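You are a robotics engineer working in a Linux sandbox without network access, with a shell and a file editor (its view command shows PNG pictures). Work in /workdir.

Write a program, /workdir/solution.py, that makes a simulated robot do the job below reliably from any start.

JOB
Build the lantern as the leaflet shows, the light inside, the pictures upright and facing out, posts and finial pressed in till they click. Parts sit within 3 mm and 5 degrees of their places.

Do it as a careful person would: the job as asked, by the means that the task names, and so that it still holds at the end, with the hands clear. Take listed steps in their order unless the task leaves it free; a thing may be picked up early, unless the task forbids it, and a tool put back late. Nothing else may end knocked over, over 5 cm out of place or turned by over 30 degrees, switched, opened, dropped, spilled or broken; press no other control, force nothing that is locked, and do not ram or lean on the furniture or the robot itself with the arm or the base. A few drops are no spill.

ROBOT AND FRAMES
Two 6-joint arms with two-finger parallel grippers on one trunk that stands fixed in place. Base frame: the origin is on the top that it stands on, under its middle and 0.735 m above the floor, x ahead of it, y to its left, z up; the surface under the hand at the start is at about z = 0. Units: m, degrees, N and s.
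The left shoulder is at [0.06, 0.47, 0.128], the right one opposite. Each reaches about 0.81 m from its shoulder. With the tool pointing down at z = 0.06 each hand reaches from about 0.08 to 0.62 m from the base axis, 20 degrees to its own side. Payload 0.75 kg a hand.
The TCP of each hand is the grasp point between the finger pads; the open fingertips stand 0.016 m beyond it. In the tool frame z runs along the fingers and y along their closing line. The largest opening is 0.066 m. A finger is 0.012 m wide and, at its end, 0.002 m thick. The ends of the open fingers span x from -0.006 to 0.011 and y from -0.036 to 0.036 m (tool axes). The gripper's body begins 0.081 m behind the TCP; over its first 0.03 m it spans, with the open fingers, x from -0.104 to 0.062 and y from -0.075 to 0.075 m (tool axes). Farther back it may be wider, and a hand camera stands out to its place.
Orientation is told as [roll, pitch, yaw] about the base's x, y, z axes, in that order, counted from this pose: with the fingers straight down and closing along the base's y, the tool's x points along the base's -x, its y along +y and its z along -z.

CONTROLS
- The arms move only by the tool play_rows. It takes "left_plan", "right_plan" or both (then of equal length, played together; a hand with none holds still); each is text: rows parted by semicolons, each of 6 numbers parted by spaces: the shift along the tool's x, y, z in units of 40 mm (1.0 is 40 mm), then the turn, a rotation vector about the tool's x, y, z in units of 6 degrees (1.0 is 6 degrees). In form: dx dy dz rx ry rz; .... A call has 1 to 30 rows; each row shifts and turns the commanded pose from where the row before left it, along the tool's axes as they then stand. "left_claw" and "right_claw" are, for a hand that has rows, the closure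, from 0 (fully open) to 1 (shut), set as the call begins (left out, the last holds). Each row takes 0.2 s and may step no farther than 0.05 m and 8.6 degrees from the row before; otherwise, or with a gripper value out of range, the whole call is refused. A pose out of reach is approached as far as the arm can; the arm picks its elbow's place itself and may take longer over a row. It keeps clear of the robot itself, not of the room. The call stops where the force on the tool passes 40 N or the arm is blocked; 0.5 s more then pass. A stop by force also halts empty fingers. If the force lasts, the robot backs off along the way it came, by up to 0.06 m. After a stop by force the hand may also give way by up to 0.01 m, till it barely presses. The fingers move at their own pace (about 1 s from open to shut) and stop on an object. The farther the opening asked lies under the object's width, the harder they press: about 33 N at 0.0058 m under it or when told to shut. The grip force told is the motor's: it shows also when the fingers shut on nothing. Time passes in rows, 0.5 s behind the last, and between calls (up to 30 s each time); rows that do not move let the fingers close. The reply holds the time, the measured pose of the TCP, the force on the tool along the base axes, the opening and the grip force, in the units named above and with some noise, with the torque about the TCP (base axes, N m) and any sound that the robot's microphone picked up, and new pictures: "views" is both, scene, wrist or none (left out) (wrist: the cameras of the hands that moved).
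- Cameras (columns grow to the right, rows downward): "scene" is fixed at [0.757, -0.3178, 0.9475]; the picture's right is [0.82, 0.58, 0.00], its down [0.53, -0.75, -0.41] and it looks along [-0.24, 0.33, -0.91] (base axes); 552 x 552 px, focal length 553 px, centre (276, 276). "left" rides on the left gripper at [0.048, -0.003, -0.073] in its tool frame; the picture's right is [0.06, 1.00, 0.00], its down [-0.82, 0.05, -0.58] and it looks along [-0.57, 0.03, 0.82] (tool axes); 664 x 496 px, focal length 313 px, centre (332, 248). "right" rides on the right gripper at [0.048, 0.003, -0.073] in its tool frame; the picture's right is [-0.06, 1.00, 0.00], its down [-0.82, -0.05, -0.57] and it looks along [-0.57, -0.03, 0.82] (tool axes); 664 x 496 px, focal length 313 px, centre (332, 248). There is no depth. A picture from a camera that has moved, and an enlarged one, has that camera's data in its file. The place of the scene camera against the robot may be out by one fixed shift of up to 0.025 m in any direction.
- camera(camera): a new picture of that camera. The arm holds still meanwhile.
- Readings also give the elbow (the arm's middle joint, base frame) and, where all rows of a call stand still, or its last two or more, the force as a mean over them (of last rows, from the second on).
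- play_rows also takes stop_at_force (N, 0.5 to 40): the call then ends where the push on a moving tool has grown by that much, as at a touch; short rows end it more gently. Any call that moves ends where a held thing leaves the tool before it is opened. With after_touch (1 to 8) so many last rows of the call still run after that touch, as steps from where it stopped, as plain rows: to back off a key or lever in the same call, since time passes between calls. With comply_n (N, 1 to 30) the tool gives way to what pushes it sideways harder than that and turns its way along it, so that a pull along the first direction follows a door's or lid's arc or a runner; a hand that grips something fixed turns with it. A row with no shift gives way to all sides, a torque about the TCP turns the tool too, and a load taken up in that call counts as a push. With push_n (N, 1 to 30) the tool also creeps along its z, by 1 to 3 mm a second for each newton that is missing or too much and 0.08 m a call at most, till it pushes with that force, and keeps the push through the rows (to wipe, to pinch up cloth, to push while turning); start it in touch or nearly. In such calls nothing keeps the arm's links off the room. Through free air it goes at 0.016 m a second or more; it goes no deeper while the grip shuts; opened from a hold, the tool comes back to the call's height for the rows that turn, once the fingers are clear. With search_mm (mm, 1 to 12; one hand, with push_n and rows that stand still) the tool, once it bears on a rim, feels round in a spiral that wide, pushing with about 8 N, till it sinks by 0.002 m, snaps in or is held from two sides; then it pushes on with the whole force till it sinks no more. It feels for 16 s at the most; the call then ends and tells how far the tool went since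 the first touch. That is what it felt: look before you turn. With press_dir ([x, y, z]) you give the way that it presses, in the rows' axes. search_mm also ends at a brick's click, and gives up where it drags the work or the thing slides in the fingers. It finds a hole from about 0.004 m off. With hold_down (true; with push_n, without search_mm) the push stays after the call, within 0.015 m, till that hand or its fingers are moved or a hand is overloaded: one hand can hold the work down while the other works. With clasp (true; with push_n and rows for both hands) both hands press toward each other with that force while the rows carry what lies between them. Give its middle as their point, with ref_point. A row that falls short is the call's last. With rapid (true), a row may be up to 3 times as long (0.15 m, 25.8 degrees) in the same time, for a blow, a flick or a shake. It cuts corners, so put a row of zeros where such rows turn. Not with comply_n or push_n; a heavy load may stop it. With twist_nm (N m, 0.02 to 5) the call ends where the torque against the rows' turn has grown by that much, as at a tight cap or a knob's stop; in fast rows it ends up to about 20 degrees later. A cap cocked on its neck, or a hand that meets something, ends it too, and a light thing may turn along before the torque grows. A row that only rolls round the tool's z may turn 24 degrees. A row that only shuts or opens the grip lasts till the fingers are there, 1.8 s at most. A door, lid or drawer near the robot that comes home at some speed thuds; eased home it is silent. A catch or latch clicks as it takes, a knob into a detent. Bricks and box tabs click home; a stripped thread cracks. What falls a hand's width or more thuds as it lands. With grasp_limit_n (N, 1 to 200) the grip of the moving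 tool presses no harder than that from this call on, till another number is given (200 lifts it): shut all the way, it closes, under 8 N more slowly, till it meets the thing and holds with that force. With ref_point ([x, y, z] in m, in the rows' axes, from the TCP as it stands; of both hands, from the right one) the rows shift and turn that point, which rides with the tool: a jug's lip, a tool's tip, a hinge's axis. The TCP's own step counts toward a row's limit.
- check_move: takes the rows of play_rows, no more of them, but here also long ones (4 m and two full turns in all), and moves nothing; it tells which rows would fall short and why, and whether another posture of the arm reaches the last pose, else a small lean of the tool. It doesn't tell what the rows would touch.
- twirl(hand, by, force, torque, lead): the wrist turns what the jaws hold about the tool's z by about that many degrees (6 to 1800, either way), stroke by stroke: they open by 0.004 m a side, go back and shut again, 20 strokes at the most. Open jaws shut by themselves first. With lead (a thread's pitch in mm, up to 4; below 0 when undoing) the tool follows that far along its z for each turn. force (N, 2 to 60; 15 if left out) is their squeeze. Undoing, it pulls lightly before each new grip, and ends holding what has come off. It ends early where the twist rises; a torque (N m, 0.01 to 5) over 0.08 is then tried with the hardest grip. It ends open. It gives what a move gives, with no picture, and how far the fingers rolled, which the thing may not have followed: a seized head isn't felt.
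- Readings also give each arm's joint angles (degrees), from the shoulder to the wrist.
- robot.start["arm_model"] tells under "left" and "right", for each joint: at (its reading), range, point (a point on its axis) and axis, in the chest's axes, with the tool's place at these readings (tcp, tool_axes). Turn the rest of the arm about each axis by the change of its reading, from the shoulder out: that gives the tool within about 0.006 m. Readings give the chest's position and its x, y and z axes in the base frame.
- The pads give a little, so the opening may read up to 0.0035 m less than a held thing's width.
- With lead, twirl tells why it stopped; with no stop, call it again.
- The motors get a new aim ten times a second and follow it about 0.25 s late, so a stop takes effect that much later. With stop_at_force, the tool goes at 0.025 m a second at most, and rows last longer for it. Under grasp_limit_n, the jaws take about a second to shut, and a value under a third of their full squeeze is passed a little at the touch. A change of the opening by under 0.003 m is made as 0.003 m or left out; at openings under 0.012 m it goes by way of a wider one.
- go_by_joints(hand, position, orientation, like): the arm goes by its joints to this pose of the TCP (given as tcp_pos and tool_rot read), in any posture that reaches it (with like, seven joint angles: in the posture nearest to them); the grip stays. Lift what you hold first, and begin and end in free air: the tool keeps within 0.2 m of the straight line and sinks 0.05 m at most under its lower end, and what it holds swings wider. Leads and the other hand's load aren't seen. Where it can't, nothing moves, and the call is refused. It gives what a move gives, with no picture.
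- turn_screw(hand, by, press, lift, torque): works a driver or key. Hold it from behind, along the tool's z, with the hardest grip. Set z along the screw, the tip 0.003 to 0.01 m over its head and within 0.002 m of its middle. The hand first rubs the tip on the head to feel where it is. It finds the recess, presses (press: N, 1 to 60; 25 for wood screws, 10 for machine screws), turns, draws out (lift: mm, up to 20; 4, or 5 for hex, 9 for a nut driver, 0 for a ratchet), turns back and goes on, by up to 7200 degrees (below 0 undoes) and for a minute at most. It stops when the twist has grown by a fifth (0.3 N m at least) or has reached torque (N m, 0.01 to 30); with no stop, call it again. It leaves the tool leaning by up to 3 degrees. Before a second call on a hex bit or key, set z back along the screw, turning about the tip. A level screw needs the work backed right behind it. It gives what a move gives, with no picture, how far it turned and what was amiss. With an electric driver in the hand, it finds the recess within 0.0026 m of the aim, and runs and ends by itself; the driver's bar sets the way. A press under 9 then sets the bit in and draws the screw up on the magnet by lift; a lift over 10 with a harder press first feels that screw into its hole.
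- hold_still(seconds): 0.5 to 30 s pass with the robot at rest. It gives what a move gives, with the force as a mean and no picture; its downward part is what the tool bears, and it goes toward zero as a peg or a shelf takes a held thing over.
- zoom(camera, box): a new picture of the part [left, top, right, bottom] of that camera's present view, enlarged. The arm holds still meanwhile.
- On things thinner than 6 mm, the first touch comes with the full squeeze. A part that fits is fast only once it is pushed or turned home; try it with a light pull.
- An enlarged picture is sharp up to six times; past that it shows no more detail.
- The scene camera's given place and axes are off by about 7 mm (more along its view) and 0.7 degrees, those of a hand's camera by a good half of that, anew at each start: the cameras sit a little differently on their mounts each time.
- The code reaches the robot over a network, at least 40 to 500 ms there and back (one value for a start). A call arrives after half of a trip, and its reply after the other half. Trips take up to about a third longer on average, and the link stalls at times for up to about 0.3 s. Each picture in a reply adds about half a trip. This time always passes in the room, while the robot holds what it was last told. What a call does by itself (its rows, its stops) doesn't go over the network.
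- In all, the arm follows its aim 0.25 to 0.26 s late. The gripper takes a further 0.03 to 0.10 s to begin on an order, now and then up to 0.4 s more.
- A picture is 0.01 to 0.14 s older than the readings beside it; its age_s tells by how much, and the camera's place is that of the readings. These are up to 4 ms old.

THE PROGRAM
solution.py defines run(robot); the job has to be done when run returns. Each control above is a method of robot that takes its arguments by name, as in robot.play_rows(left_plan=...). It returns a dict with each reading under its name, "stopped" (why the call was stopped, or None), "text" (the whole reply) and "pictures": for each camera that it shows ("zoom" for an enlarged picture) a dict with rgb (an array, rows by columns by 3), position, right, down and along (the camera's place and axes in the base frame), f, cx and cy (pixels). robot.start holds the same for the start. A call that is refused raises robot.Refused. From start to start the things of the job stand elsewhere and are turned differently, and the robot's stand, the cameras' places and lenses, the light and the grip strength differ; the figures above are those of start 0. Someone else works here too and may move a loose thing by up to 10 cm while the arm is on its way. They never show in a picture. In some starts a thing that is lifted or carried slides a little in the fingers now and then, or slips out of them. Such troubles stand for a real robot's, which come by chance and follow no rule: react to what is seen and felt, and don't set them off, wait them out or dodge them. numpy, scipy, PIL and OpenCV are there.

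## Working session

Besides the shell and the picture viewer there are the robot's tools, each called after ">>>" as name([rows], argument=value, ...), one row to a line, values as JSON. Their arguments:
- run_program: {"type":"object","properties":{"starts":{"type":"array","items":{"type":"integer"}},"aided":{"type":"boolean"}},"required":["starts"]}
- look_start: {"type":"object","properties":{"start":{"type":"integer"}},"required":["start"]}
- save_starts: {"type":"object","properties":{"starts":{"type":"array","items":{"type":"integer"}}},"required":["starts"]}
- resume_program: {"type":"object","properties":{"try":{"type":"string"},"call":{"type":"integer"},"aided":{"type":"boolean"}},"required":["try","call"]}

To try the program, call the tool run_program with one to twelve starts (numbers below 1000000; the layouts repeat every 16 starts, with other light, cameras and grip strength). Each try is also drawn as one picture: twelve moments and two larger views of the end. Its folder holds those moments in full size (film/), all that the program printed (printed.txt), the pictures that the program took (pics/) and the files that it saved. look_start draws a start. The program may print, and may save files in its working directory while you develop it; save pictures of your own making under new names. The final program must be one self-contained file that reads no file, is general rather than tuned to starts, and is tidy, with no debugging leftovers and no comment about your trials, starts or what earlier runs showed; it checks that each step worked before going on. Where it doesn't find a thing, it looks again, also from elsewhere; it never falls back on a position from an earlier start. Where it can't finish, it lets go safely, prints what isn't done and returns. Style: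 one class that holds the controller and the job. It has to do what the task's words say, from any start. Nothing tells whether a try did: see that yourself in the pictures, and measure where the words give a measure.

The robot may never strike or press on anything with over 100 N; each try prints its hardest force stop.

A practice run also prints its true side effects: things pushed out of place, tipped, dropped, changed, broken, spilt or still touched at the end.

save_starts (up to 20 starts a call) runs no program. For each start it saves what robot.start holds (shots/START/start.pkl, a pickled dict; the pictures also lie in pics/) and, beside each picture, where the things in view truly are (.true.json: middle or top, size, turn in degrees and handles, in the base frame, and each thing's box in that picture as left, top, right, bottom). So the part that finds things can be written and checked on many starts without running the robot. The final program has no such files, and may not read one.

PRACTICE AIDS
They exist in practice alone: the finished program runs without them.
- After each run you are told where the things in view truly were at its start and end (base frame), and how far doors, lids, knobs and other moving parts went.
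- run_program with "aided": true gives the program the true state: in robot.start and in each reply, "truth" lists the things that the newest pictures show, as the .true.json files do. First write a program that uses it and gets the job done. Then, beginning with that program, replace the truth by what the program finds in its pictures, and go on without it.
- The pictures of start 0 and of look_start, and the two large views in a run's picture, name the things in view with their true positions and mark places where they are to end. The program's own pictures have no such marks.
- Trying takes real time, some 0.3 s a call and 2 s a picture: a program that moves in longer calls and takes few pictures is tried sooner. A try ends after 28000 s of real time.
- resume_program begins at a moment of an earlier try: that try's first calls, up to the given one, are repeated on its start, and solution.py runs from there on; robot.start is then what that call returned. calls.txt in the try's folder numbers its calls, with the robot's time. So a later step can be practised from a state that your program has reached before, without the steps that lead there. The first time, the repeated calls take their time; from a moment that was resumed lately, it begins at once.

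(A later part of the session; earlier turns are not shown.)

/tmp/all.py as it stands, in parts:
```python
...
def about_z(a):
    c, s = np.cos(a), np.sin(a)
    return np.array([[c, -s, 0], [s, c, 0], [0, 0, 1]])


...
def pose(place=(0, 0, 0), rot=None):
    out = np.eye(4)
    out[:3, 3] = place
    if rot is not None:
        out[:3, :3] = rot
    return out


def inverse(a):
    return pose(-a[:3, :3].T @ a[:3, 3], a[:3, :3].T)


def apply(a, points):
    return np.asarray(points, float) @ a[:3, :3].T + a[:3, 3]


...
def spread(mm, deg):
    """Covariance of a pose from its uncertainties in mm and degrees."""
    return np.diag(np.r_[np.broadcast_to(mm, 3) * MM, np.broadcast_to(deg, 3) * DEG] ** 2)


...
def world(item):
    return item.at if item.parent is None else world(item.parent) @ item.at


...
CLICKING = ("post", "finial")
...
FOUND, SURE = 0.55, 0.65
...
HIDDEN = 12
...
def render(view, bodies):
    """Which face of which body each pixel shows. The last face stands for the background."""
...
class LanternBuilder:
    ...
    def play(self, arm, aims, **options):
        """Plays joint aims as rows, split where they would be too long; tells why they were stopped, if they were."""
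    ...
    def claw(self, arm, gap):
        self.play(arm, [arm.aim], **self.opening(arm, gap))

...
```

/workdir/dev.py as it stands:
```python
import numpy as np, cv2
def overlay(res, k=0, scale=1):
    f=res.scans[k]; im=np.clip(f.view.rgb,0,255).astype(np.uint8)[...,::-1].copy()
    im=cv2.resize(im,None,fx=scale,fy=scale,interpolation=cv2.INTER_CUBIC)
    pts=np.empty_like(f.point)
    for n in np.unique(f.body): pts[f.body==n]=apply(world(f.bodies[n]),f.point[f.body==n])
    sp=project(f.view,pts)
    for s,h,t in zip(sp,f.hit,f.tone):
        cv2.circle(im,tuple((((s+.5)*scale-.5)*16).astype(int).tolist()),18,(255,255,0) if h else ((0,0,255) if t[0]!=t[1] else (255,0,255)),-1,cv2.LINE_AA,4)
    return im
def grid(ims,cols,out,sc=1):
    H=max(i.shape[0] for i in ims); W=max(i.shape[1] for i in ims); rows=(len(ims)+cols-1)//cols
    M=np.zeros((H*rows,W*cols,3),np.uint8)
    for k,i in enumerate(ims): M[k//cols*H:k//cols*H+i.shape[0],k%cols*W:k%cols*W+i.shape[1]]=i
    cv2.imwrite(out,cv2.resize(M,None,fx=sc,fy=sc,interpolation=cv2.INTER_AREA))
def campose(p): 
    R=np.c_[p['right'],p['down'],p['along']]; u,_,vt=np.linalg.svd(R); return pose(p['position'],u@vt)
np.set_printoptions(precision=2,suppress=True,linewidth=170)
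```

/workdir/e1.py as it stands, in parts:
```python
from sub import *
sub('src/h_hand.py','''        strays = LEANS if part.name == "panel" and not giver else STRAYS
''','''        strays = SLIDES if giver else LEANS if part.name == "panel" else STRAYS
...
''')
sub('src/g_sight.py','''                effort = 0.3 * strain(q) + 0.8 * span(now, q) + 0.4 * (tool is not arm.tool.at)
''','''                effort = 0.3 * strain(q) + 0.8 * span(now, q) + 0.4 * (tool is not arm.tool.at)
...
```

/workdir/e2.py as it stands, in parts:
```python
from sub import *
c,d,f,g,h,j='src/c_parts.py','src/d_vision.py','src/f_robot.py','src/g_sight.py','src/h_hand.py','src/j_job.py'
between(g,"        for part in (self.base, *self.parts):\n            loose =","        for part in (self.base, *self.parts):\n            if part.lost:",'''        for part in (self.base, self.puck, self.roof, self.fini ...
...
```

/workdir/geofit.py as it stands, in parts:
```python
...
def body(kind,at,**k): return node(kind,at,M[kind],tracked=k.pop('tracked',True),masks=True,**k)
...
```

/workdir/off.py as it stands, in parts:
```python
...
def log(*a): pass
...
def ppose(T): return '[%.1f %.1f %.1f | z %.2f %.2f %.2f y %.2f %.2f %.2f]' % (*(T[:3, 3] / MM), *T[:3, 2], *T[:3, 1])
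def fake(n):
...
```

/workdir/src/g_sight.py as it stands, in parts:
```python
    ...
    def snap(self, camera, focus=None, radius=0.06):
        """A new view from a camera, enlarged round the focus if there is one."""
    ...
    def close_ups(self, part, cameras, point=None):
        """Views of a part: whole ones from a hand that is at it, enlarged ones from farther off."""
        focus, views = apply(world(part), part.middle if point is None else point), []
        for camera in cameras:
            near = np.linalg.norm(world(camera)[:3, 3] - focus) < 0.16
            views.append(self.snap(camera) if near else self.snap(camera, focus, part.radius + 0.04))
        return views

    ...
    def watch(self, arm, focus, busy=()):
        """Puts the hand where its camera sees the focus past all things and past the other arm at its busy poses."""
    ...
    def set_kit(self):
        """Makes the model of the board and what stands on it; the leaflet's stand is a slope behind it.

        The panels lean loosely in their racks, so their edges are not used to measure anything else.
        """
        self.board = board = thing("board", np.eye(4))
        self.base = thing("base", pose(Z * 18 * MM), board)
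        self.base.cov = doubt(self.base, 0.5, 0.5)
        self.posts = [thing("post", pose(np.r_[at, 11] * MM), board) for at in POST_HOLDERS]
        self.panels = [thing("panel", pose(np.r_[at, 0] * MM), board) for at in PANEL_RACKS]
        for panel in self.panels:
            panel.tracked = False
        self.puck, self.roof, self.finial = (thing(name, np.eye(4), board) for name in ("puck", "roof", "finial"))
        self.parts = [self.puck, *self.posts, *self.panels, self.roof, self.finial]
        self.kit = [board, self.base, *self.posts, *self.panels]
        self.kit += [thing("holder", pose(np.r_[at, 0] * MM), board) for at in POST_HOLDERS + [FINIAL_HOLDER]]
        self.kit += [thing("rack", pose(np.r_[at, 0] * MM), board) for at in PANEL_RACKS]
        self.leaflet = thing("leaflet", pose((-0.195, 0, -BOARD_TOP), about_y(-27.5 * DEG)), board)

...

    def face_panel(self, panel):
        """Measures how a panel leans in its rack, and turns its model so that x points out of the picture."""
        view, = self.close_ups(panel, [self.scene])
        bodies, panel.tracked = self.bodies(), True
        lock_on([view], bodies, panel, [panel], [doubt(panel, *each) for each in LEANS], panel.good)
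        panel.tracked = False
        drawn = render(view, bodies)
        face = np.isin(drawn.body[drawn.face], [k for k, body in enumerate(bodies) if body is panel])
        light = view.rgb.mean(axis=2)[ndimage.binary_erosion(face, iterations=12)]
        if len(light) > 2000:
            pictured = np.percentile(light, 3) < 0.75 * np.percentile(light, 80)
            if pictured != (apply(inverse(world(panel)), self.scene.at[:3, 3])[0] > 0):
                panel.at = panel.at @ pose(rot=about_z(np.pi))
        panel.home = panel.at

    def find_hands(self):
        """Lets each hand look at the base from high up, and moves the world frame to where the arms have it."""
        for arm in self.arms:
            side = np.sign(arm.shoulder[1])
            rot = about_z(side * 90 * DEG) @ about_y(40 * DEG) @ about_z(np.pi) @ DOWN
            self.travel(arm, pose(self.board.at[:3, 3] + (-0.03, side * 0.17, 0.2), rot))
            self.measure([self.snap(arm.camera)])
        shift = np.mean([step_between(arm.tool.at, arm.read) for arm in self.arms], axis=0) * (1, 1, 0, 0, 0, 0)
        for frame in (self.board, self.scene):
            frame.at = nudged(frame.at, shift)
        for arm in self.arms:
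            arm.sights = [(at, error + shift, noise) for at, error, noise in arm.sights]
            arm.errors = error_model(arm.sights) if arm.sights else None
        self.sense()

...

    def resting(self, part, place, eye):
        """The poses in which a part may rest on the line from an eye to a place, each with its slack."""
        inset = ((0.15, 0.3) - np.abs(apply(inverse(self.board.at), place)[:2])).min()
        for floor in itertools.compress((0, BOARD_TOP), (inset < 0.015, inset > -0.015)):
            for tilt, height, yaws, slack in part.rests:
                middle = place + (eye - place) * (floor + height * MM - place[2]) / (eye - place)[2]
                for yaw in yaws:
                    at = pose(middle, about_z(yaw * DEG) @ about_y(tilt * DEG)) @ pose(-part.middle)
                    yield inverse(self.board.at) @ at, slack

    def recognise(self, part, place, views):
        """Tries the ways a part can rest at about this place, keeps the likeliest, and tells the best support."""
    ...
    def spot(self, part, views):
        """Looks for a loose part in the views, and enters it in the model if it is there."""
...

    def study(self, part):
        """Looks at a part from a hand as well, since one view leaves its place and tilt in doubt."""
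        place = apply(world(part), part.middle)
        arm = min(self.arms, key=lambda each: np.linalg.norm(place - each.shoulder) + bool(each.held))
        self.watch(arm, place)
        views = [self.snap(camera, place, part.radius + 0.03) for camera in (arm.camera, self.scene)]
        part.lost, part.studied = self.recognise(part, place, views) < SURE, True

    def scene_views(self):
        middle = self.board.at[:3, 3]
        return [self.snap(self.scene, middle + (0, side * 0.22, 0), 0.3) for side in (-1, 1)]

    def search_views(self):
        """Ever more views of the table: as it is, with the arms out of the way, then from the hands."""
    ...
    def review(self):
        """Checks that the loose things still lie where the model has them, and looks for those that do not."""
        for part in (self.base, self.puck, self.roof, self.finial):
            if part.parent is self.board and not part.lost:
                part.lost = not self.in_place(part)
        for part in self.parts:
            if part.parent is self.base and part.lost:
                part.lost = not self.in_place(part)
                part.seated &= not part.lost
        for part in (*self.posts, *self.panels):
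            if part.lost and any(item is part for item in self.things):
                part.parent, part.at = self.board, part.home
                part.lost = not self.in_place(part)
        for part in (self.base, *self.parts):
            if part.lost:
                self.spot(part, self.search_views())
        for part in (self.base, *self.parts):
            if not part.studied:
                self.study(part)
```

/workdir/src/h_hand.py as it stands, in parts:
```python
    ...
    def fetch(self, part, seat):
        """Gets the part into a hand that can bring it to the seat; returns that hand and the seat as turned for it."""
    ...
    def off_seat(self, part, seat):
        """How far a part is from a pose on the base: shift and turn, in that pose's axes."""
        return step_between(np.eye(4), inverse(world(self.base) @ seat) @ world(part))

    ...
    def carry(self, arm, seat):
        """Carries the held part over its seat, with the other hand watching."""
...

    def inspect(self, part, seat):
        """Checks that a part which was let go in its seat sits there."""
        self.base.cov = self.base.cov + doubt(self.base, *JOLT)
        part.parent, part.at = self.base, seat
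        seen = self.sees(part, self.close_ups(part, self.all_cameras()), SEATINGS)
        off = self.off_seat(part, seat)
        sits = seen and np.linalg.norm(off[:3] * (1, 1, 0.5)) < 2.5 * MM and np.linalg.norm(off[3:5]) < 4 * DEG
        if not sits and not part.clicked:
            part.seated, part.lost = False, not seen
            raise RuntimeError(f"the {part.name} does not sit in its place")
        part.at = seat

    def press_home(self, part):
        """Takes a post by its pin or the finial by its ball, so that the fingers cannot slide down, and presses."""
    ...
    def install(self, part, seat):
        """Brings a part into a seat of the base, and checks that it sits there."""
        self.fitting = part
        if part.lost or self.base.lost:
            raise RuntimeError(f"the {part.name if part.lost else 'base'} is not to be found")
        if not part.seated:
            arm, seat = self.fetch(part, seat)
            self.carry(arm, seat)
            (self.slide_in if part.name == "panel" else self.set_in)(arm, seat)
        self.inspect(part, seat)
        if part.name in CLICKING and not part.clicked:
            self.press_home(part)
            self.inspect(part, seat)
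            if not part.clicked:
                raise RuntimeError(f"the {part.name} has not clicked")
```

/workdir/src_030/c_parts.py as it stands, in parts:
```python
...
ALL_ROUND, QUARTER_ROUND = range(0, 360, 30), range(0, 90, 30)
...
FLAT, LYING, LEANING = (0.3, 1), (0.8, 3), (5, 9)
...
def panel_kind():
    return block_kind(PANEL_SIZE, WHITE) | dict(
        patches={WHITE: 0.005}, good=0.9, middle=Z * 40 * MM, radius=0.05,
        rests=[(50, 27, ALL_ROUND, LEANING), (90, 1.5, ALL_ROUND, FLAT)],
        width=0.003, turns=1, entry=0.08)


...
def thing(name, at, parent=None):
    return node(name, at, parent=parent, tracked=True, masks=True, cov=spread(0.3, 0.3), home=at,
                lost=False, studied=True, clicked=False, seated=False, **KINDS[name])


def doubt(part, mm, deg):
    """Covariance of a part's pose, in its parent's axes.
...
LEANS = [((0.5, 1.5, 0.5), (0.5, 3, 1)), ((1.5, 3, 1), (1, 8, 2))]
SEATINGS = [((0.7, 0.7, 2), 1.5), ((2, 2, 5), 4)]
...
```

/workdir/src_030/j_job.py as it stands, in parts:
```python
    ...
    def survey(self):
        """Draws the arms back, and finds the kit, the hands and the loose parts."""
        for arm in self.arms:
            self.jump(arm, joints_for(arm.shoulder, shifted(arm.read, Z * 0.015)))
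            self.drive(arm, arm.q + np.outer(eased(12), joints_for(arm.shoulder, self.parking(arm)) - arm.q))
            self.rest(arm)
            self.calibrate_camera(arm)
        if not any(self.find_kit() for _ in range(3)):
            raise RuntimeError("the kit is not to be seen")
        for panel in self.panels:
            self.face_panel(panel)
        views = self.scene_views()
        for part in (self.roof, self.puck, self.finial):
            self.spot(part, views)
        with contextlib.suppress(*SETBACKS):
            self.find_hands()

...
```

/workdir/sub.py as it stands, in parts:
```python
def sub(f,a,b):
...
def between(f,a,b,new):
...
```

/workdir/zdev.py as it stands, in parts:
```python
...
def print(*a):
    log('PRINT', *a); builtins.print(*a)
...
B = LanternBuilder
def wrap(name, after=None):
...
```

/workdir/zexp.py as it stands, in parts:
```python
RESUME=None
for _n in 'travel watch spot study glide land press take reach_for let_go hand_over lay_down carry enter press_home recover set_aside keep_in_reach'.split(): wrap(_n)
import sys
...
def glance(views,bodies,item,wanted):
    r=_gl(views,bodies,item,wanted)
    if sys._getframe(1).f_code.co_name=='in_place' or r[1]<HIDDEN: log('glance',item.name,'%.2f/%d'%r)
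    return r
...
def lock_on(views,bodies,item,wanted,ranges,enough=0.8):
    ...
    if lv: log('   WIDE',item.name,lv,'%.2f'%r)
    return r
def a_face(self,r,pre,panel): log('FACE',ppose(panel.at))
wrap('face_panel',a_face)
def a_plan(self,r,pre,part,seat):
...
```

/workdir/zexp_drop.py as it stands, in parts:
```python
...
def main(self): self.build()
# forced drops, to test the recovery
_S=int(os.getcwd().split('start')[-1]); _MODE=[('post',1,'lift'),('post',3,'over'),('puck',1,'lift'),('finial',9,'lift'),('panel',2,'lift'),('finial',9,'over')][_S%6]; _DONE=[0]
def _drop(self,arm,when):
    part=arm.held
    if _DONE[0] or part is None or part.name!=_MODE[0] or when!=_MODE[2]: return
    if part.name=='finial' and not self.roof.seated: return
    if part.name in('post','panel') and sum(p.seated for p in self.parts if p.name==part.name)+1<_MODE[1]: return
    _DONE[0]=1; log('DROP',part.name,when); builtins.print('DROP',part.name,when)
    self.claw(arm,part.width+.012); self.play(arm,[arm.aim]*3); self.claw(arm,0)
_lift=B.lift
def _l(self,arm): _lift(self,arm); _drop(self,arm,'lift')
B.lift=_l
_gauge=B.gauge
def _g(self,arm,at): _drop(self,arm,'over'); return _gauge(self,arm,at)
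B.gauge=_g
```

```bash
cd /workdir && cat src/f_robot.py
```

```text
# ---------------------------------------------------------------- the controller and the job

def tool_reading(state, name):
    rot = Rotation.from_euler("xyz", state[name + "_tool_rot"], degrees=True)
    return pose(state[name + "_tcp_pos"], rot.as_matrix() @ DOWN)


def camera_reading(picture):
    rot = Rotation.from_matrix(np.c_[picture["right"], picture["down"], picture["along"]])
    return pose(picture["position"], rot.as_matrix())


def camera_node(name, picture, parent, mm, deg):
    at = camera_reading(picture) if parent is None else inverse(parent.at) @ camera_reading(picture)
    axes = np.kron(np.eye(2), at[:3, :3])
    return node(name, at, parent=parent, cov=axes @ spread(mm, deg) @ axes.T, wide=view_of(picture, None))


def new_arm(start, name):
    tool = node(name, tool_reading(start, name), cov=None)
    chest = pose(start["chest position"], np.transpose(start["chest axes"]))
    shoulder = apply(chest, start["arm_model"][name]["point"][1])
    fingers = [node("finger", np.eye(4), finger_mesh(side, backs), tool, tracked=backs[0] < 30, masks=True, side=side)
               for side in (1, -1) for backs in ((25, 0), (97, 65, 42, 28, 25))]
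    return SimpleNamespace(
        name=name, tool=tool, shoulder=shoulder, fingers=fingers,
        palm=node("palm", np.eye(4), PALM, tool, tracked=False, masks=True),
        lens=node("lens", np.eye(4), LENS, tool, tracked=False, masks=True),
        forearm=node("forearm", np.eye(4), FOREARM, tracked=False, masks=True),
        camera=camera_node(name, start["pictures"][name], tool, (3, 3, 6), 0.4),
        q=joints_for(shoulder, tool.at), aim=None, side=np.zeros(6), edge=np.zeros(6),
        mileage=0.0, rests=[], sights=[], errors=None, held=None)


class LanternBuilder:
    """Moves the arms, keeps a model of the table up to date from the pictures, and builds the lantern."""

    def __init__(self, robot):
        self.robot = robot
        self.state = dict(robot.start)
        self.dice = np.random.default_rng(0)
        self.arms = [new_arm(robot.start, name) for name in HANDS]
        self.scene = camera_node("scene", robot.start["pictures"]["scene"], None, (8, 8, 14), 0.9)
        self.things, self.fitting = [], None
        self.heading, self.shunned, self.daring = None, [], 0.0
        self.set_kit()
        self.sense()

    # ------------------------------------------------------------ readings

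    def call(self, control, **arguments):
        try:
            reply = getattr(self.robot, control)(**arguments)
        except self.robot.Refused as refusal:
            raise RuntimeError(f"{control} was refused: {refusal}") from None
        heard = str(reply.get("heard"))
        if self.fitting and ("snap" in heard or "pop" in heard):
            self.fitting.clicked = "pop" not in heard
        self.state.update(reply)
        self.sense()
        return reply

    def sense(self):
        for arm in self.arms:
            arm.read, arm.gap = tool_reading(self.state, arm.name), self.state[arm.name + "_finger_gap"]
            arm.force = np.array(self.state[arm.name + "_contact_force"])
            q = joints_for(arm.shoulder, arm.read)
            arm.mileage, arm.q = arm.mileage + span(arm.q, q), q
            error, arm.tool.cov = self.error_at(arm, q)
            arm.tool.at = nudged(arm.read, error)
            for finger in arm.fingers:
                finger.at = pose(Y * finger.side * arm.gap / 2)
            points = chain(arm.shoulder, q)[1]
            arm.forearm.at = pose(points[2], about_z(q[0]) @ about_y(q[1] + q[2]))

    def error_at(self, arm, q):
        return reading_error(arm.errors, posture(arm.shoulder, q, arm.mileage + span(arm.q, q)))

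    def joints_to_read(self, arm, tool):
        """The joint angles that the arm will read when its tool truly has this pose."""
        q = joints_for(arm.shoulder, tool)
        for _ in range(3):
            q = joints_for(arm.shoulder, nudged(tool, -self.error_at(arm, q)[0]), q)
        return q

    def other(self, arm):
        return self.arms[arm is self.arms[0]]

    # ------------------------------------------------------------ moving the joints

    def jump(self, arm, q):
        """Gives the arm an absolute aim, from which rows can then be counted."""
        tool = chain(arm.shoulder, q)[0]
        angles = Rotation.from_matrix(tool[:3, :3] @ DOWN).as_euler("xyz", degrees=True)
        self.call("go_by_joints", hand=arm.name, position=tool[:3, 3].tolist(), orientation=angles.tolist())
        arm.aim, arm.side = q, np.zeros(6)

    def play(self, arm, aims, **options):
        """Plays joint aims as rows, split where they would be too long; tells why they were stopped, if they were."""
        rows = [arm.aim]
        for aim in aims:
            last = rows[-1]
            step = step_between(chain(arm.shoulder, last)[0], chain(arm.shoulder, aim)[0])
            count = 1 + int(max(np.linalg.norm(step[:3]) / 0.046, np.linalg.norm(step[3:]) / (8 * DEG)))
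            rows += [last + (aim - last) * (k + 1) / count for k in range(count)]
        for first in range(0, len(rows) - 1, 30):
            part = rows[first:first + 31]
            options[arm.name + "_plan"] = row_text([chain(arm.shoulder, q)[0] for q in part])
            reply = self.call("play_rows", **options)
            arm.aim = part[-1]
            if reply["stopped"]:
                self.jump(arm, self.idle_aim(arm))
                return reply["stopped"]
        return None

    def drive(self, arm, path, free=True, **options):
        """Leads the read joint angles along a path, allowing for each joint's sag and friction.

        Where the hand ends in free air, the leads that the joints needed are noted for next time.
        """
        here, side, run, sides = arm.q, arm.side, np.zeros(6), []
        for q in path:
            moving = np.abs(q - here) > np.where(np.sign(q - here) == side, 0.02, 0.07) * DEG
            heading = np.where(moving, np.sign(q - here), side)
            run = np.where(heading == side, run, 0) + moving * np.abs(q - here)
            here, side = np.where(moving, q, here), heading
            sides.append(side)
        lead = leads(arm.shoulder, arm.rests, [arm.q, *path], [arm.side, *sides])
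        gone = np.cumsum(np.abs(np.diff([arm.q, *path], axis=0)), axis=0)
        unturned = np.cumprod(np.array(sides) * arm.side > 0, axis=0)
        aims = path + lead[1:] + (arm.edge - lead[0]) * unturned * np.exp(-gone / (2 * DEG))
        aims[:, 2] = np.maximum(aims[:, 2], CRANK + 5 * DEG)
        stopped = self.play(arm, aims, **options)
        if stopped:
            raise RuntimeError(f"the {arm.name} arm was {stopped}")
        arm.side, arm.edge = side, arm.aim - (arm.q if free else path[-1])
        if free:
            arm.rests = (arm.rests + [(arm.q, side * (run > 0.3 * DEG), arm.edge)])[-120:]

    @staticmethod
    def idle_aim(arm):
        return arm.q + leads(arm.shoulder, arm.rests, [arm.q], [np.zeros(6)])[0]

    def rest(self, arm):
        """Takes the lead off the joints, so that they do not creep on."""
        self.play(arm, [self.idle_aim(arm)])
        arm.side = np.zeros(6)

    @staticmethod
    def opening(arm, gap):
        return {arm.name + "_claw": float(np.clip(1 - gap / WIDEST, 0, 1))}

    def claw(self, arm, gap):
        self.play(arm, [arm.aim], **self.opening(arm, gap))

    def line(self, arm, start, end, step):
        """Joint angles along a straight way between two true tool poses."""
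        way = step_between(start, end)
        shares = eased(max(np.linalg.norm(way[:3]), 0.15 * np.linalg.norm(way[3:])) / step)
        return np.array([self.joints_to_read(arm, nudged(start, way * share)) for share in shares])

    def glide(self, arm, tool, step=0.012, free=True):
        """Moves the tool straight to a true pose."""
        self.drive(arm, self.line(arm, arm.tool.at, tool, step), free)

    def land(self, arm, tool, onward=()):
        """Comes down to a true pose with every joint sliding, which ends the same way each time.

        From there the tool goes on through the onward poses, where it may touch something.
        """
        goal = self.joints_to_read(arm, tool)
        run = goal - self.joints_to_read(arm, shifted(tool, Z * 0.014))
        run = np.where(run < -0.05 * DEG, -1, 1) * np.maximum(np.abs(run), RUN_UP)
        path = [(arm.q + goal - run) / 2, goal - run, goal - run, *(goal - np.outer(1 - eased(4), run))]
        self.drive(arm, np.array(path + [self.joints_to_read(arm, at) for at in onward]), free=not onward)

    def press(self, arm, forces):
        """Pushes straight down at the fingertips with one force after the other, till the part clicks."""
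        rates = jacobian(arm.shoulder, arm.q)
        torques = -(rates[:3] + np.cross(rates[3:].T, arm.read[:3, :3] @ PINCH).T)[2]
        start = arm.q + leads(arm.shoulder, arm.rests, [arm.q], [np.clip(torques / 0.1, -1, 1)])[0]
        for force in forces:
            aim = start + force * torques / STIFFNESS
            if self.play(arm, [(arm.aim + aim) / 2, aim, aim]) or self.fitting.clicked:
                break
        self.play(arm, [(arm.aim + self.idle_aim(arm)) / 2, self.idle_aim(arm)])
        arm.side = np.zeros(6)

    # ------------------------------------------------------------ keeping clear

    def balls_of(self, arm, gap=None, held=True):
        balls = hand_balls(arm.gap if gap is None else gap)
        balls[:, 3] += 0.02 * np.maximum(-balls[:, 2], 0)
        return np.vstack([balls, placed(arm.held.at, part_balls(arm.held))]) if arm.held and held else balls

    def filled(self, arm, tool=None):
        """The balls that the arm fills at a true tool pose, or where it is."""
        q = joints_for(arm.shoulder, arm.tool.at if tool is None else tool)
        return arm_balls(arm.shoulder, q, self.balls_of(arm))

    def space(self, arm, without=(), gap=None, held=True, others=None):
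        """What the arm has to keep clear of; `others` are balls, the other arm's if not given."""
        without = [*without, *(each.held for each in self.arms)]
        things = [item for item in self.things if not any(item is other for other in without)]
        return SimpleNamespace(arm=arm, boxes=boxes_of(things), balls=self.balls_of(arm, gap, held),
                               others=self.filled(self.other(arm)) if others is None else others)

    @staticmethod
    def room(space, q):
        balls = arm_balls(space.arm.shoulder, q, space.balls)
        room = gaps(balls, space.boxes).min()
        return min(room, gap_between(balls, space.others) - 0.008) if len(space.others) else room

    def cost(self, space, tool, least=1.5 * MM, ample=10 * MM):
        """How awkward and tight a true tool pose is; infinite where it cannot be taken."""
        arm, wrist, least = space.arm, tool[:3, 3] - HAND * tool[:3, 2], least - self.daring
        if wrist[2] < 0.05 or np.linalg.norm(wrist - arm.shoulder) > UPPER + FORE - 0.003:
            return np.inf
        q = joints_for(arm.shoulder, tool)
        room = self.room(space, q) if in_range(q) else -np.inf
        if room <= least:
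            return np.inf
        read = joints_for(arm.shoulder, nudged(tool, -self.error_at(arm, q)[0]))
        tight = (max(ample - room, 0) / (ample - least)) ** 2
        return strain(read) + 2 * tight + 2 * self.setbacks(arm, q, 0.04) if in_range(read) else np.inf

    def setbacks(self, arm, q, within):
        """How often the present step has gone wrong with the arm near these joint angles."""
        return sum(its_arm is arm and span(q, goal) < within for its_arm, goal in self.shunned)

    def route(self, space, start, goal, margin, headroom):
        """A way through joint space, found in a lazily checked road map."""
        shoulder = space.arm.shoulder

        def room_at(q):
            hand = placed(chain(shoulder, q)[0], space.balls)
            return min(self.room(space, q), (hand[:, 2] - hand[:, 3]).min() - headroom)

        ends = [(q, room_at(q) - 2 * MM) for q in (start, goal)]

        def clear(q):
            return room_at(q) >= min([margin] + [room + 0.2 * span(q, end) for end, room in ends])

        def passable(a, b):
            shares = np.linspace(0, 1, 3 + int(span(a, b) / 0.01))[1:-1]
            return all(clear(a + (b - a) * s) for s in self.dice.permutation(shares))

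        if passable(start, goal):
            return [start, goal]
        above = [joints_for(shoulder, shifted(chain(shoulder, q)[0], Z * rise))
                 for q in (start, goal) for rise in (0.04, 0.1)]
        stops = [start, goal] + [q for q in above if in_range(q) and clear(q)]
        for scatter in (0.05, 0.08, 0.12, 0.2):
            for share in np.clip(self.dice.uniform(-0.3, 1.3, 70), 0, 1):
                aside = self.dice.normal(size=6) * 0.7 - (0, 1, 0, 0, 0, 0)
                q = start + (goal - start) * share + scatter * aside / LEVER
                if in_range(q) and clear(q):
                    stops.append(q)
            lengths, checked = cdist(stops * LEVER, stops * LEVER) + 0.06, set()
            for _ in range(250):
                far, before = dijkstra(lengths, indices=1, return_predecessors=True)
                if np.isinf(far[0]):
                    break
                way = [0]
                while way[-1] != 1:
                    way.append(before[way[-1]])
                for a, b in zip(way, way[1:]):
                    if (a, b) not in checked and not passable(stops[a], stops[b]):
                        lengths[a, b] = lengths[b, a] = np.inf
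                        break
                    checked.add((a, b))
                else:
                    return [stops[k] for k in way]
        return None

    def travel(self, arm, tool, **options):
        """Takes the tool to a true pose by a clear way."""
        start, goal = joints_for(arm.shoulder, arm.tool.at), joints_for(arm.shoulder, tool)
        self.heading, space = (arm, goal), self.space(arm)
        way = self.route(space, start, goal, 0.025, HEADROOM) or self.route(space, start, goal, 0.008, 0)
        if way is None:
            raise RuntimeError(f"the {arm.name} arm has no clear way")
        path = []
        for a, b in zip(way, way[1:]):
            path += [a + (b - a) * s for s in eased(max(span(a, b) / 0.03, np.linalg.norm(b - a) / (7 * DEG)))]
        self.drive(arm, np.array([self.joints_to_read(arm, chain(arm.shoulder, q)[0]) for q in path]), **options)

    @staticmethod
    def parking(arm):
        return pose(arm.shoulder + (0.3, 0, 0.13), DOWN)

    def park(self, arm):
        self.travel(arm, self.parking(arm))

    def make_way(self, arm, tools):
        """Sends the other arm off if it is near any of these tool poses."""
        other = self.other(arm)
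        if min(gap_between(self.filled(arm, tool), self.filled(other)) for tool in tools) < 0.05:
            self.park(other)
```

```bash
cd /workdir && cat sub.py && cat off.py | head -60 && cat t15.py | head -30 && cat build.sh && ls runs | tail -15 && grep -n "CHECKPOINT\|DROP\|PRINT" runs/031_start81/log.txt runs/031_start77/log.txt runs/031_start83/log.txt runs/031_start79/log.txt | cut -c1-150
```

```text
def sub(f,a,b):
    f='/workdir/'+f; s=open(f).read(); assert s.count(a)==1,(f,s.count(a),a); open(f,'w').write(s.replace(a,b))
def between(f,a,b,new):
    f='/workdir/'+f; s=open(f).read(); i=s.index(a); j=s.index(b,i+1) if b else len(s); open(f,'w').write(s[:i]+new+s[j:])
import glob,pickle,json,time,sys
open('/tmp/all.py','w').write(''.join(open(f).read() for f in sorted(glob.glob('/workdir/src/*.py')))); exec(compile(open('/tmp/all.py').read(),'/tmp/all.py','exec'))
exec(open('/workdir/dev.py').read())
def log(*a): pass
def p6(d): return '(%.1f %.1f %.1f | %.1f %.1f %.1f)' % (*(d[:3] / MM), *(d[3:] / DEG))
def ppose(T): return '[%.1f %.1f %.1f | z %.2f %.2f %.2f y %.2f %.2f %.2f]' % (*(T[:3, 3] / MM), *T[:3, 2], *T[:3, 1])
def fake(n):
    S=pickle.load(open('/workdir/shots/%d/start.pkl'%n,'rb')); self=LanternBuilder(SimpleNamespace(start=S))
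    T={}
    for f in glob.glob('/workdir/shots/%d/pics/*.true.json'%n):
        for t in json.load(open(f))['things']: T[t['name']]=t
    T.setdefault('lantern base',dict(centre=[.47,-.02,0])); self.board.at=pose((*T['lantern base']['centre'][:2],BOARD_TOP)); self.things=self.kit+[self.leaflet]
    if 'leaflet' in T: self.leaflet.at=inverse(self.board.at)@pose((*T['leaflet']['centre'][:2],0),about_z((T['leaflet']['yaw']-90)*DEG))@pose(X*.0955,about_y(-27.5*DEG))
    t=T['lantern roof']; self.roof.at=pose(t['centre'],about_z(t['yaw']*DEG))@pose(-Z*.019)
    t=T['light puck']; self.puck.at=pose(t['centre'],about_y(t['tilt']*DEG))@pose(-Z*.017)
    t=T.get('finial',dict(centre=[.5,.1,.02],yaw=0,tilt=90)); self.finial.at=pose(t['centre'],about_z((t['yaw']+90)*DEG)@about_y(t['tilt']*DEG))@pose(-Z*.009)
    self.things+=[self.roof,self.puck,self.finial]
    for p in (self.roof,self.puck,self.finial): p.at=inverse(self.board.at)@p.at
    for a in self.arms: put(self,a,self.parking(a))
    return self
def put(self,a,T):
    self.state[a.name+'_tcp_pos']=T[:3,3]; self.state[a.name+'_tool_rot']=Rotation.from_matrix(T[:3,:3]@DOWN).as_euler('xyz',degrees=True); self.sense()
def ck(run,call):
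    self=LanternBuilder.__new__(LanternBuilder); vars(self).update(pickle.load(open('/workdir/runs/%s/ck/%d.pkl'%(run,call),'rb'))[0]); return self
exec(open('off.py').read())
from PIL import Image
def pic(run,name):
    j=json.load(open('runs/%s/pics/%s.json'%(run,name))); j['rgb']=np.array(Image.open('runs/%s/pics/%s.png'%(run,name)).convert('RGB')); return j
if __name__=='__main__':
    run=sys.argv[1]
    import os
    s=ck(run,sorted(int(f[:-4]) for f in os.listdir('runs/%s/ck'%run))[0])
    print(json.load(open('runs/%s/pics/010_right.json'%run)))
    ims=[]
    for a,names in zip(s.arms,(['000_left','005_left'],['000_right','010_right'])):
        for f in a.fingers: f.at=pose(Y*f.side*.033)
        views=[view_of(pic(run,n),a.camera) for n in names]
        r=fit(views,a.fingers,[(a.camera,a.camera.at,spread(.001,.001))],(6,))
        print(a.name,support(r,a.fingers),(a.camera.at[:3,3]/MM).round(1))
        ims+=[overlay(r,k,1) for k in range(2)]
    grid(ims,2,'v/cal.png')
#!/bin/bash
cd /workdir; cat src/*.py > solution.py
if [ "$1" = dev ]; then python3 - <<'P'
s=open('zdev.py').read().replace("exec(open('/workdir/zexp.py').read())",open('zexp.py').read()).replace("exec(open('/workdir/dev.py').read())",open('dev.py').read())
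open('solution.py','a').write(s)
P
fi
python3 -m py_compile solution.py && wc -l solution.py
030_start68
030_start69
030_start71
031_start72
031_start73
031_start74
031_start75
031_start76
031_start77
031_start78
031_start79
031_start80
031_start81
031_start82
031_start83
runs/031_start81/log.txt:55:[44 t69] CHECKPOINT puck 44
runs/031_start81/log.txt:77:[55 t115] PRINT Setback: the fingers missed the puck.
runs/031_start81/log.txt:98:[71 t147] CHECKPOINT puck 71
runs/031_start81/log.txt:204:[127 t238] CHECKPOINT post 127
runs/031_start81/log.txt:303:[181 t322] CHECKPOINT post 181
runs/031_start81/log.txt:395:[233 t397] CHECKPOINT post 233
runs/031_start81/log.txt:491:[287 t472] CHECKPOINT post 287
runs/031_start81/log.txt:589:[340 t543] CHECKPOINT panel 340
runs/031_start81/log.txt:706:[406 t663] PRINT Setback: the right arm was stopped in row 7 (right hand): the held thing left the tool; the commanded po
runs/031_start81/log.txt:716:[413 t677] CHECKPOINT panel 413
runs/031_start81/log.txt:743:[427 t703] PRINT Setback: the fingers missed the panel.
runs/031_start81/log.txt:753:[434 t713] CHECKPOINT panel 434
runs/031_start81/log.txt:776:[446 t735] PRINT Setback: the fingers missed the panel.
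runs/031_start81/log.txt:786:[453 t745] CHECKPOINT panel 453
runs/031_start81/log.txt:812:[466 t768] PRINT Setback: the fingers missed the panel.
runs/031_start81/log.txt:822:[473 t778] CHECKPOINT panel 473
runs/031_start81/log.txt:850:[487 t805] PRINT Setback: the fingers missed the panel.
runs/031_start81/log.txt:860:[494 t815] CHECKPOINT panel 494
runs/031_start81/log.txt:883:[506 t836] PRINT Setback: the fingers missed the panel.
runs/031_start81/log.txt:893:[513 t846] CHECKPOINT panel 513
runs/031_start81/log.txt:921:[527 t872] PRINT Setback: the fingers missed the panel.
runs/031_start81/log.txt:931:[534 t882] CHECKPOINT panel 534
runs/031_start81/log.txt:958:[548 t908] PRINT Setback: the fingers missed the panel.
runs/031_start81/log.txt:959:[548 t908] PRINT Giving up: the panel could not be put in.
runs/031_start81/log.txt:979:[560 t926] PRINT Not done: 4 x panel not in place, 1 x roof not in place, 1 x finial not in place.
runs/031_start81/log.txt:980:[560 t926] PRINT real 1612 s, cpu 206 s
runs/031_start77/log.txt:50:[38 t48] CHECKPOINT puck 38
runs/031_start77/log.txt:142:[85 t119] CHECKPOINT post 85
runs/031_start77/log.txt:235:[142 t228] CHECKPOINT post 142
runs/031_start77/log.txt:339:[203 t320] CHECKPOINT post 203
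runs/031_start77/log.txt:433:[256 t388] CHECKPOINT post 256
runs/031_start77/log.txt:525:[309 t448] CHECKPOINT panel 309
runs/031_start77/log.txt:649:[376 t551] CHECKPOINT panel 376
runs/031_start77/log.txt:728:[416 t601] CHECKPOINT panel 416
runs/031_start77/log.txt:817:[464 t676] CHECKPOINT panel 464
runs/031_start77/log.txt:907:[511 t740] CHECKPOINT roof 511
runs/031_start77/log.txt:991:[553 t809] CHECKPOINT finial 553
runs/031_start77/log.txt:1028:[572 t868] DROP finial over
runs/031_start77/log.txt:1031:[578 t871] PRINT Setback: the finial has left the hand.
runs/031_start77/log.txt:1097:[626 t971] CHECKPOINT finial 626
runs/031_start77/log.txt:1099:[626 t971] PRINT Setback: the finial is not to be found.
runs/031_start77/log.txt:1165:[673 t1066] CHECKPOINT finial 673
runs/031_start77/log.txt:1167:[673 t1066] PRINT Setback: the finial is not to be found.
runs/031_start77/log.txt:1232:[720 t1162] CHECKPOINT finial 720
runs/031_start77/log.txt:1234:[720 t1162] PRINT Setback: the finial is not to be found.
runs/031_start77/log.txt:1300:[767 t1258] CHECKPOINT finial 767
runs/031_start77/log.txt:1302:[767 t1258] PRINT Setback: the finial is not to be found.
runs/031_start77/log.txt:1368:[814 t1354] CHECKPOINT finial 814
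runs/031_start77/log.txt:1370:[814 t1354] PRINT Setback: the finial is not to be found.
runs/031_start77/log.txt:1436:[862 t1451] CHECKPOINT finial 862
runs/031_start77/log.txt:1438:[862 t1451] PRINT Setback: the finial is not to be found.
runs/031_start77/log.txt:1504:[909 t1543] CHECKPOINT finial 909
runs/031_start77/log.txt:1506:[909 t1543] PRINT Setback: the finial is not to be found.
runs/031_start77/log.txt:1507:[909 t1543] PRINT Giving up: the finial could not be put in.
runs/031_start77/log.txt:1532:[925 t1561] PRINT Not done: 1 x finial not in place.
runs/031_start77/log.txt:1533:[925 t1561] PRINT real 2573 s, cpu 368 s
runs/031_start83/log.txt:48:[38 t64] CHECKPOINT puck 38
runs/031_start83/log.txt:145:[88 t161] CHECKPOINT post 88
runs/031_start83/log.txt:250:[147 t290] CHECKPOINT post 147
runs/031_start83/log.txt:342:[196 t380] CHECKPOINT post 196
runs/031_start83/log.txt:420:[238 t457] CHECKPOINT post 238
runs/031_start83/log.txt:512:[287 t542] CHECKPOINT panel 287
runs/031_start83/log.txt:641:[357 t679] CHECKPOINT panel 357
runs/031_start83/log.txt:720:[397 t748] CHECKPOINT panel 397
runs/031_start83/log.txt:804:[439 t821] CHECKPOINT panel 439
runs/031_start83/log.txt:894:[487 t905] CHECKPOINT roof 487
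runs/031_start83/log.txt:988:[537 t998] CHECKPOINT finial 537
runs/031_start83/log.txt:1025:[558 t1058] DROP finial over
runs/031_start83/log.txt:1028:[564 t1062] PRINT Setback: the finial has left the hand.
runs/031_start83/log.txt:1092:[612 t1180] CHECKPOINT finial 612
runs/031_start83/log.txt:1094:[612 t1180] PRINT Setback: the finial is not to be found.
runs/031_start83/log.txt:1170:[666 t1311] CHECKPOINT finial 666
runs/031_start83/log.txt:1172:[666 t1311] PRINT Setback: the finial is not to be found.
runs/031_start83/log.txt:1239:[715 t1433] CHECKPOINT finial 715
runs/031_start83/log.txt:1241:[715 t1433] PRINT Setback: the finial is not to be found.
runs/031_start83/log.txt:1314:[769 t1562] CHECKPOINT finial 769
runs/031_start83/log.txt:1316:[769 t1562] PRINT Setback: the finial is not to be found.
runs/031_start83/log.txt:1383:[818 t1685] CHECKPOINT finial 818
runs/031_start83/log.txt:1385:[818 t1685] PRINT Setback: the finial is not to be found.
runs/031_start83/log.txt:1450:[866 t1797] CHECKPOINT finial 866
runs/031_start83/log.txt:1452:[866 t1797] PRINT Setback: the finial is not to be found.
runs/031_start83/log.txt:1526:[920 t1924] CHECKPOINT finial 920
runs/031_start83/log.txt:1528:[920 t1924] PRINT Setback: the finial is not to be found.
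runs/031_start83/log.txt:1529:[920 t1924] PRINT Giving up: the finial could not be put in.
runs/031_start83/log.txt:1554:[937 t1951] PRINT Not done: 1 x finial not in place.
runs/031_start83/log.txt:1555:[937 t1951] PRINT real 2930 s, cpu 369 s
runs/031_start79/log.txt:48:[38 t50] CHECKPOINT puck 38
runs/031_start79/log.txt:138:[86 t138] CHECKPOINT post 86
runs/031_start79/log.txt:218:[130 t210] CHECKPOINT post 130
runs/031_start79/log.txt:310:[182 t288] CHECKPOINT post 182
runs/031_start79/log.txt:347:[199 t322] DROP post over
runs/031_start79/log.txt:350:[205 t325] PRINT Setback: the post has left the hand.
runs/031_start79/log.txt:405:[248 t406] CHECKPOINT post 248
runs/031_start79/log.txt:407:[248 t406] PRINT Setback: the post is not to be found.
runs/031_start79/log.txt:481:[307 t536] CHECKPOINT post 307
runs/031_start79/log.txt:484:[307 t536] PRINT Setback: no grip brings the post to its place.
runs/031_start79/log.txt:538:[350 t618] CHECKPOINT post 350
runs/031_start79/log.txt:540:[350 t618] PRINT Setback: the post is not to be found.
runs/031_start79/log.txt:594:[393 t705] CHECKPOINT post 393
runs/031_start79/log.txt:596:[393 t705] PRINT Setback: the post is not to be found.
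runs/031_start79/log.txt:653:[439 t801] CHECKPOINT post 439
runs/031_start79/log.txt:678:[452 t837] PRINT Setback: the fingers missed the post.
runs/031_start79/log.txt:733:[495 t904] CHECKPOINT post 495
runs/031_start79/log.txt:819:[541 t978] CHECKPOINT post 541
runs/031_start79/log.txt:904:[589 t1032] CHECKPOINT panel 589
runs/031_start79/log.txt:1029:[655 t1135] CHECKPOINT panel 655
runs/031_start79/log.txt:1118:[700 t1198] CHECKPOINT panel 700
runs/031_start79/log.txt:1197:[740 t1254] CHECKPOINT panel 740
runs/031_start79/log.txt:1287:[787 t1320] CHECKPOINT roof 787
runs/031_start79/log.txt:1357:[824 t1372] CHECKPOINT finial 824
runs/031_start79/log.txt:1381:[836 t1391] PRINT Setback: no grip brings the finial to its place.
runs/031_start79/log.txt:1388:[840 t1414] CHECKPOINT finial 840
runs/031_start79/log.txt:1503:[910 t1508] PRINT The lantern is built.
runs/031_start79/log.txt:1504:[910 t1508] PRINT real 2638 s, cpu 394 s
```

```bash
cd /workdir && cat > /tmp/e.py <<'E'
from sub import *
sub('src/c_parts.py','''cov=spread(0.3, 0.3), home=at,
                lost=False''','''cov=spread(0.3, 0.3), home=None, seat=None,
                lost=False''')
sub('src/c_parts.py','''rests=[(50, 27, ALL_ROUND, LEANING), (90, 1.5, ALL_ROUND, FLAT)],''','''rests=[(0, 40, ALL_ROUND[:6], LYING), (20, 38, ALL_ROUND, LEANING), (50, 27, ALL_ROUND, LEANING),
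               (90, 1.5, ALL_ROUND[:6], FLAT)],''')
g='src/g_sight.py'
sub(g,'''        for panel in self.panels:
            panel.tracked = False
        self.puck,''','''        for post, panel in zip(self.posts, self.panels):
            post.home, panel.home, panel.tracked = post.at, panel.at, False
        self.puck,''')
between(g,'    def face_panel(self, panel):','    def find_hands(self):','''    def find_panel(self, panel):
        """Measures how a panel leans in its rack, and which way it faces."""
        view, = self.close_ups(panel, [self.scene])
        panel.tracked = True
        lock_on([view], self.bodies(), panel, [panel], [doubt(panel, *each) for each in LEANS], panel.good)
        self.face(panel, view)
        panel.home, panel.tracked = panel.at, False

    def face(self, panel, view):
        """Turns the model of a panel so that its x points out of the picture, if the view shows enough of a side."""
        bodies = self.bodies()
        drawn = render(view, bodies)
        side = np.isin(drawn.body[drawn.face], [k for k, body in enumerate(bodies) if body is panel])
        light = view.rgb.mean(axis=2)[ndimage.binary_erosion(side, iterations=12)]
        if len(light) > 2000:
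            pictured = np.percentile(light, 3) < 0.75 * np.percentile(light, 80)
            if pictured != ((inverse(world(panel)) @ world(view.camera))[0, 3] > 0):
                panel.at = panel.at @ pose(rot=about_z(np.pi))

''')
between(g,'    def resting(self, part, place, eye):','            for tilt, height, yaws, slack in part.rests:','''    def floors(self, part, place):
        """The heights of what a part may lie on at about this place: the table, the board or the base."""
        heights = [0]
        for under in (self.board, self.base):
            if under is not part and not under.lost:
                inset = (under.boxes[0, 3:5] - np.abs(apply(inverse(world(under)), place)[:2])).min()
                heights = heights * int(inset < 0.015) + [world(under)[2, 3]] * int(inset > -0.015)
        return heights

    def resting(self, part, place, eye):
        """The poses in which a part may rest on the line from an eye to a place, each with its slack."""
        for floor in self.floors(part, place):
''')
between(g,'    def study(self, part):','    def scene_views(self):','''    def two_views(self, part):
        """Close views of where the model has a part, from the nearest free hand and from the scene camera."""
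        place = apply(world(part), part.middle)
        arm = min(self.arms, key=lambda each: np.linalg.norm(place - each.shoulder) + bool(each.held))
        self.watch(arm, place)
        return [self.snap(camera, place, part.radius + 0.03) for camera in (arm.camera, self.scene)]

    def study(self, part):
        """Looks at a part from a hand as well, since one view leaves its place and tilt in doubt."""
        views = self.two_views(part)
        part.lost, part.studied = self.recognise(part, apply(world(part), part.middle), views) < SURE, True
        for view in views * (part.name == "panel"):
            self.face(part, view)

    def retrace(self, part, parent, at):
        """Looks for a lost part in a place that is made for it, and enters it in the model if it is there."""
        self.things = [item for item in self.things if item is not part] + [part]
        part.parent, part.at, part.tracked = parent, at, False
        views = self.two_views(part)
        bodies, part.tracked = self.bodies(), True
        lock_on(views, bodies, part, [part], [doubt(part, *each) for each in SEATINGS], part.good)
        share, length = glance(views, bodies, part, [part])
        part.lost = length < HIDDEN or share < (FOUND + part.good) / 2
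        part.seated = parent is self.base and not part.lost

''')
between(g,'''        for part in self.parts:
            if part.parent is self.base and part.lost:''','''        for part in (self.base, *self.parts):
            if not part.studied:''','''        for part in (self.base, *self.parts):
            for parent, at in ((self.base, part.seat), (self.board, part.home)):
                if part.lost and at is not None:
                    self.retrace(part, parent, at)
            if part.lost:
                self.spot(part, self.search_views())
''')
sub('src/h_hand.py','''        self.fitting = part
''','''        self.fitting, part.seat = part, seat
''')
sub('src/j_job.py','self.face_panel(panel)','self.find_panel(panel)')
for f in ('zexp.py','zexp_drop.py','zexp_full.py'):
    sub(f,"wrap('face_panel',a_face)","wrap('find_panel',a_face)")
    sub(f,"=='in_place' or","in('in_place','retrace') or")
    sub(f,"'travel watch spot","'retrace travel watch spot")
E
python3 /tmp/e.py && ./build.sh && grep -n "home\b" src/*.py
```

```text
2086 solution.py
src/c_parts.py:116:    return node(name, at, parent=parent, tracked=True, masks=True, cov=spread(0.3, 0.3), home=None, seat=None,
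src/g_sight.py:129:            post.home, panel.home, panel.tracked = post.at, panel.at, False
src/g_sight.py:200:        panel.home, panel.tracked = panel.at, False
src/g_sight.py:330:            for parent, at in ((self.base, part.seat), (self.board, part.home)):
src/h_hand.py:349:    def press_home(self, part):
src/h_hand.py:373:            self.press_home(part)
```

```bash
cd /workdir && cat > /tmp/e.py <<'E'
from sub import *
h='src/h_hand.py'
sub(h,'''        self.fitting, part.seat = part, seat
''','''        self.fitting = part
''')
sub(h,'''            arm, seat = self.fetch(part, seat)
            self.carry(arm, seat)
            (self.slide_in if part.name == "panel" else self.set_in)(arm, seat)
        self.inspect(part, seat)
        if part.name in CLICKING and not part.clicked:
            self.press_home(part)
            self.inspect(part, seat)
''','''            arm, part.seat = self.fetch(part, seat)
            self.carry(arm, part.seat)
            (self.slide_in if part.name == "panel" else self.set_in)(arm, part.seat)
        self.inspect(part)
        if part.name in CLICKING and not part.clicked:
            self.press_home(part)
            self.inspect(part)
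''')
sub(h,'def inspect(self, part, seat):','def inspect(self, part):')
sub(h,'part.parent, part.at = self.base, seat\n        seen','part.parent, part.at = self.base, part.seat\n        seen')
sub(h,'''        off = self.off_seat(part, seat)
        sits''','''        off = self.off_seat(part, part.seat)
        sits''')
sub(h,'''does not sit in its place")
        part.at = seat''','''does not sit in its place")
        part.at = part.seat''')
s=open('zexp_full.py').read()+'''# forced drops, to test the recovery
_S=int(os.getcwd().split('start')[-1]); _MODE=[('post',1,'lift'),('post',3,'over'),('puck',1,'over'),('roof',1,'over'),('panel',2,'lift'),('finial',9,'over'),('panel',2,'over'),('post',2,'mid'),('finial',9,'mid'),('finial',9,'lift'),('roof',1,'mid'),('puck',1,'mid')][_S%12]; _DONE=[0]
def _due(self,arm,when):
    part=arm.held
    if _DONE[0] or part is None or part.name!=_MODE[0] or when!=_MODE[2]: return
    if part.name=='finial' and not self.roof.seated: return
    if part.name in('post','panel') and sum(p.seated for p in self.parts if p.name==part.name)+1<_MODE[1]: return
    return True
def _drop(self,arm,when):
    if not _due(self,arm,when): return
    part=arm.held; _DONE[0]=1; log('DROP',part.name,when,ppose(world(part))); builtins.print('DROP',part.name,when)
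    self.claw(arm,part.width+.012); self.play(arm,[arm.aim]*3); self.claw(arm,0); raise RuntimeError('forced drop')
_lift=B.lift
def _l(self,arm): _lift(self,arm); _drop(self,arm,'lift')
B.lift=_l
_gauge=B.gauge
def _g(self,arm,at): _drop(self,arm,'over'); return _gauge(self,arm,at)
B.gauge=_g
_drive=B.drive
def _d(self,arm,path,*a,**k):
    if _due(self,arm,'mid') and any(f.name=='carry' for f in traceback.extract_stack()):
        _drive(self,arm,path[:len(path)//2],*a,**k); _drop(self,arm,'mid')
    return _drive(self,arm,path,*a,**k)
B.drive=_d
'''
open('zexp_drop.py','w').write(s)
E
python3 /tmp/e.py && cp zexp_drop.py zexp.py && ./build.sh dev && cp zexp_full.py zexp.py && python3 - <<'E'
exec(open('/workdir/off.py').read())
s=fake(3)
for p in [(0.47,s.board.at[1,3],0.025),(0.47,s.board.at[1,3]+0.06,0.025),(0.47,s.board.at[1,3]+0.1,0.025),(0.33,0,0.025),(0.2,0,0.025)]:
    print(p,s.floors(s.finial,np.array(p)),s.floors(s.base,np.array(p)))
E
```

```text
2229 solution.py
(0.47, np.float64(-0.07), 0.025) [np.float64(0.029)] [np.float64(0.011)]
(0.47, np.float64(-0.010000000000000009), 0.025) [np.float64(0.011), np.float64(0.029)] [np.float64(0.011)]
(0.47, np.float64(0.03), 0.025) [np.float64(0.011)] [np.float64(0.011)]
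(0.33, 0, 0.025) [0, np.float64(0.011)] [0, np.float64(0.011)]
(0.2, 0, 0.025) [0] [0]
```

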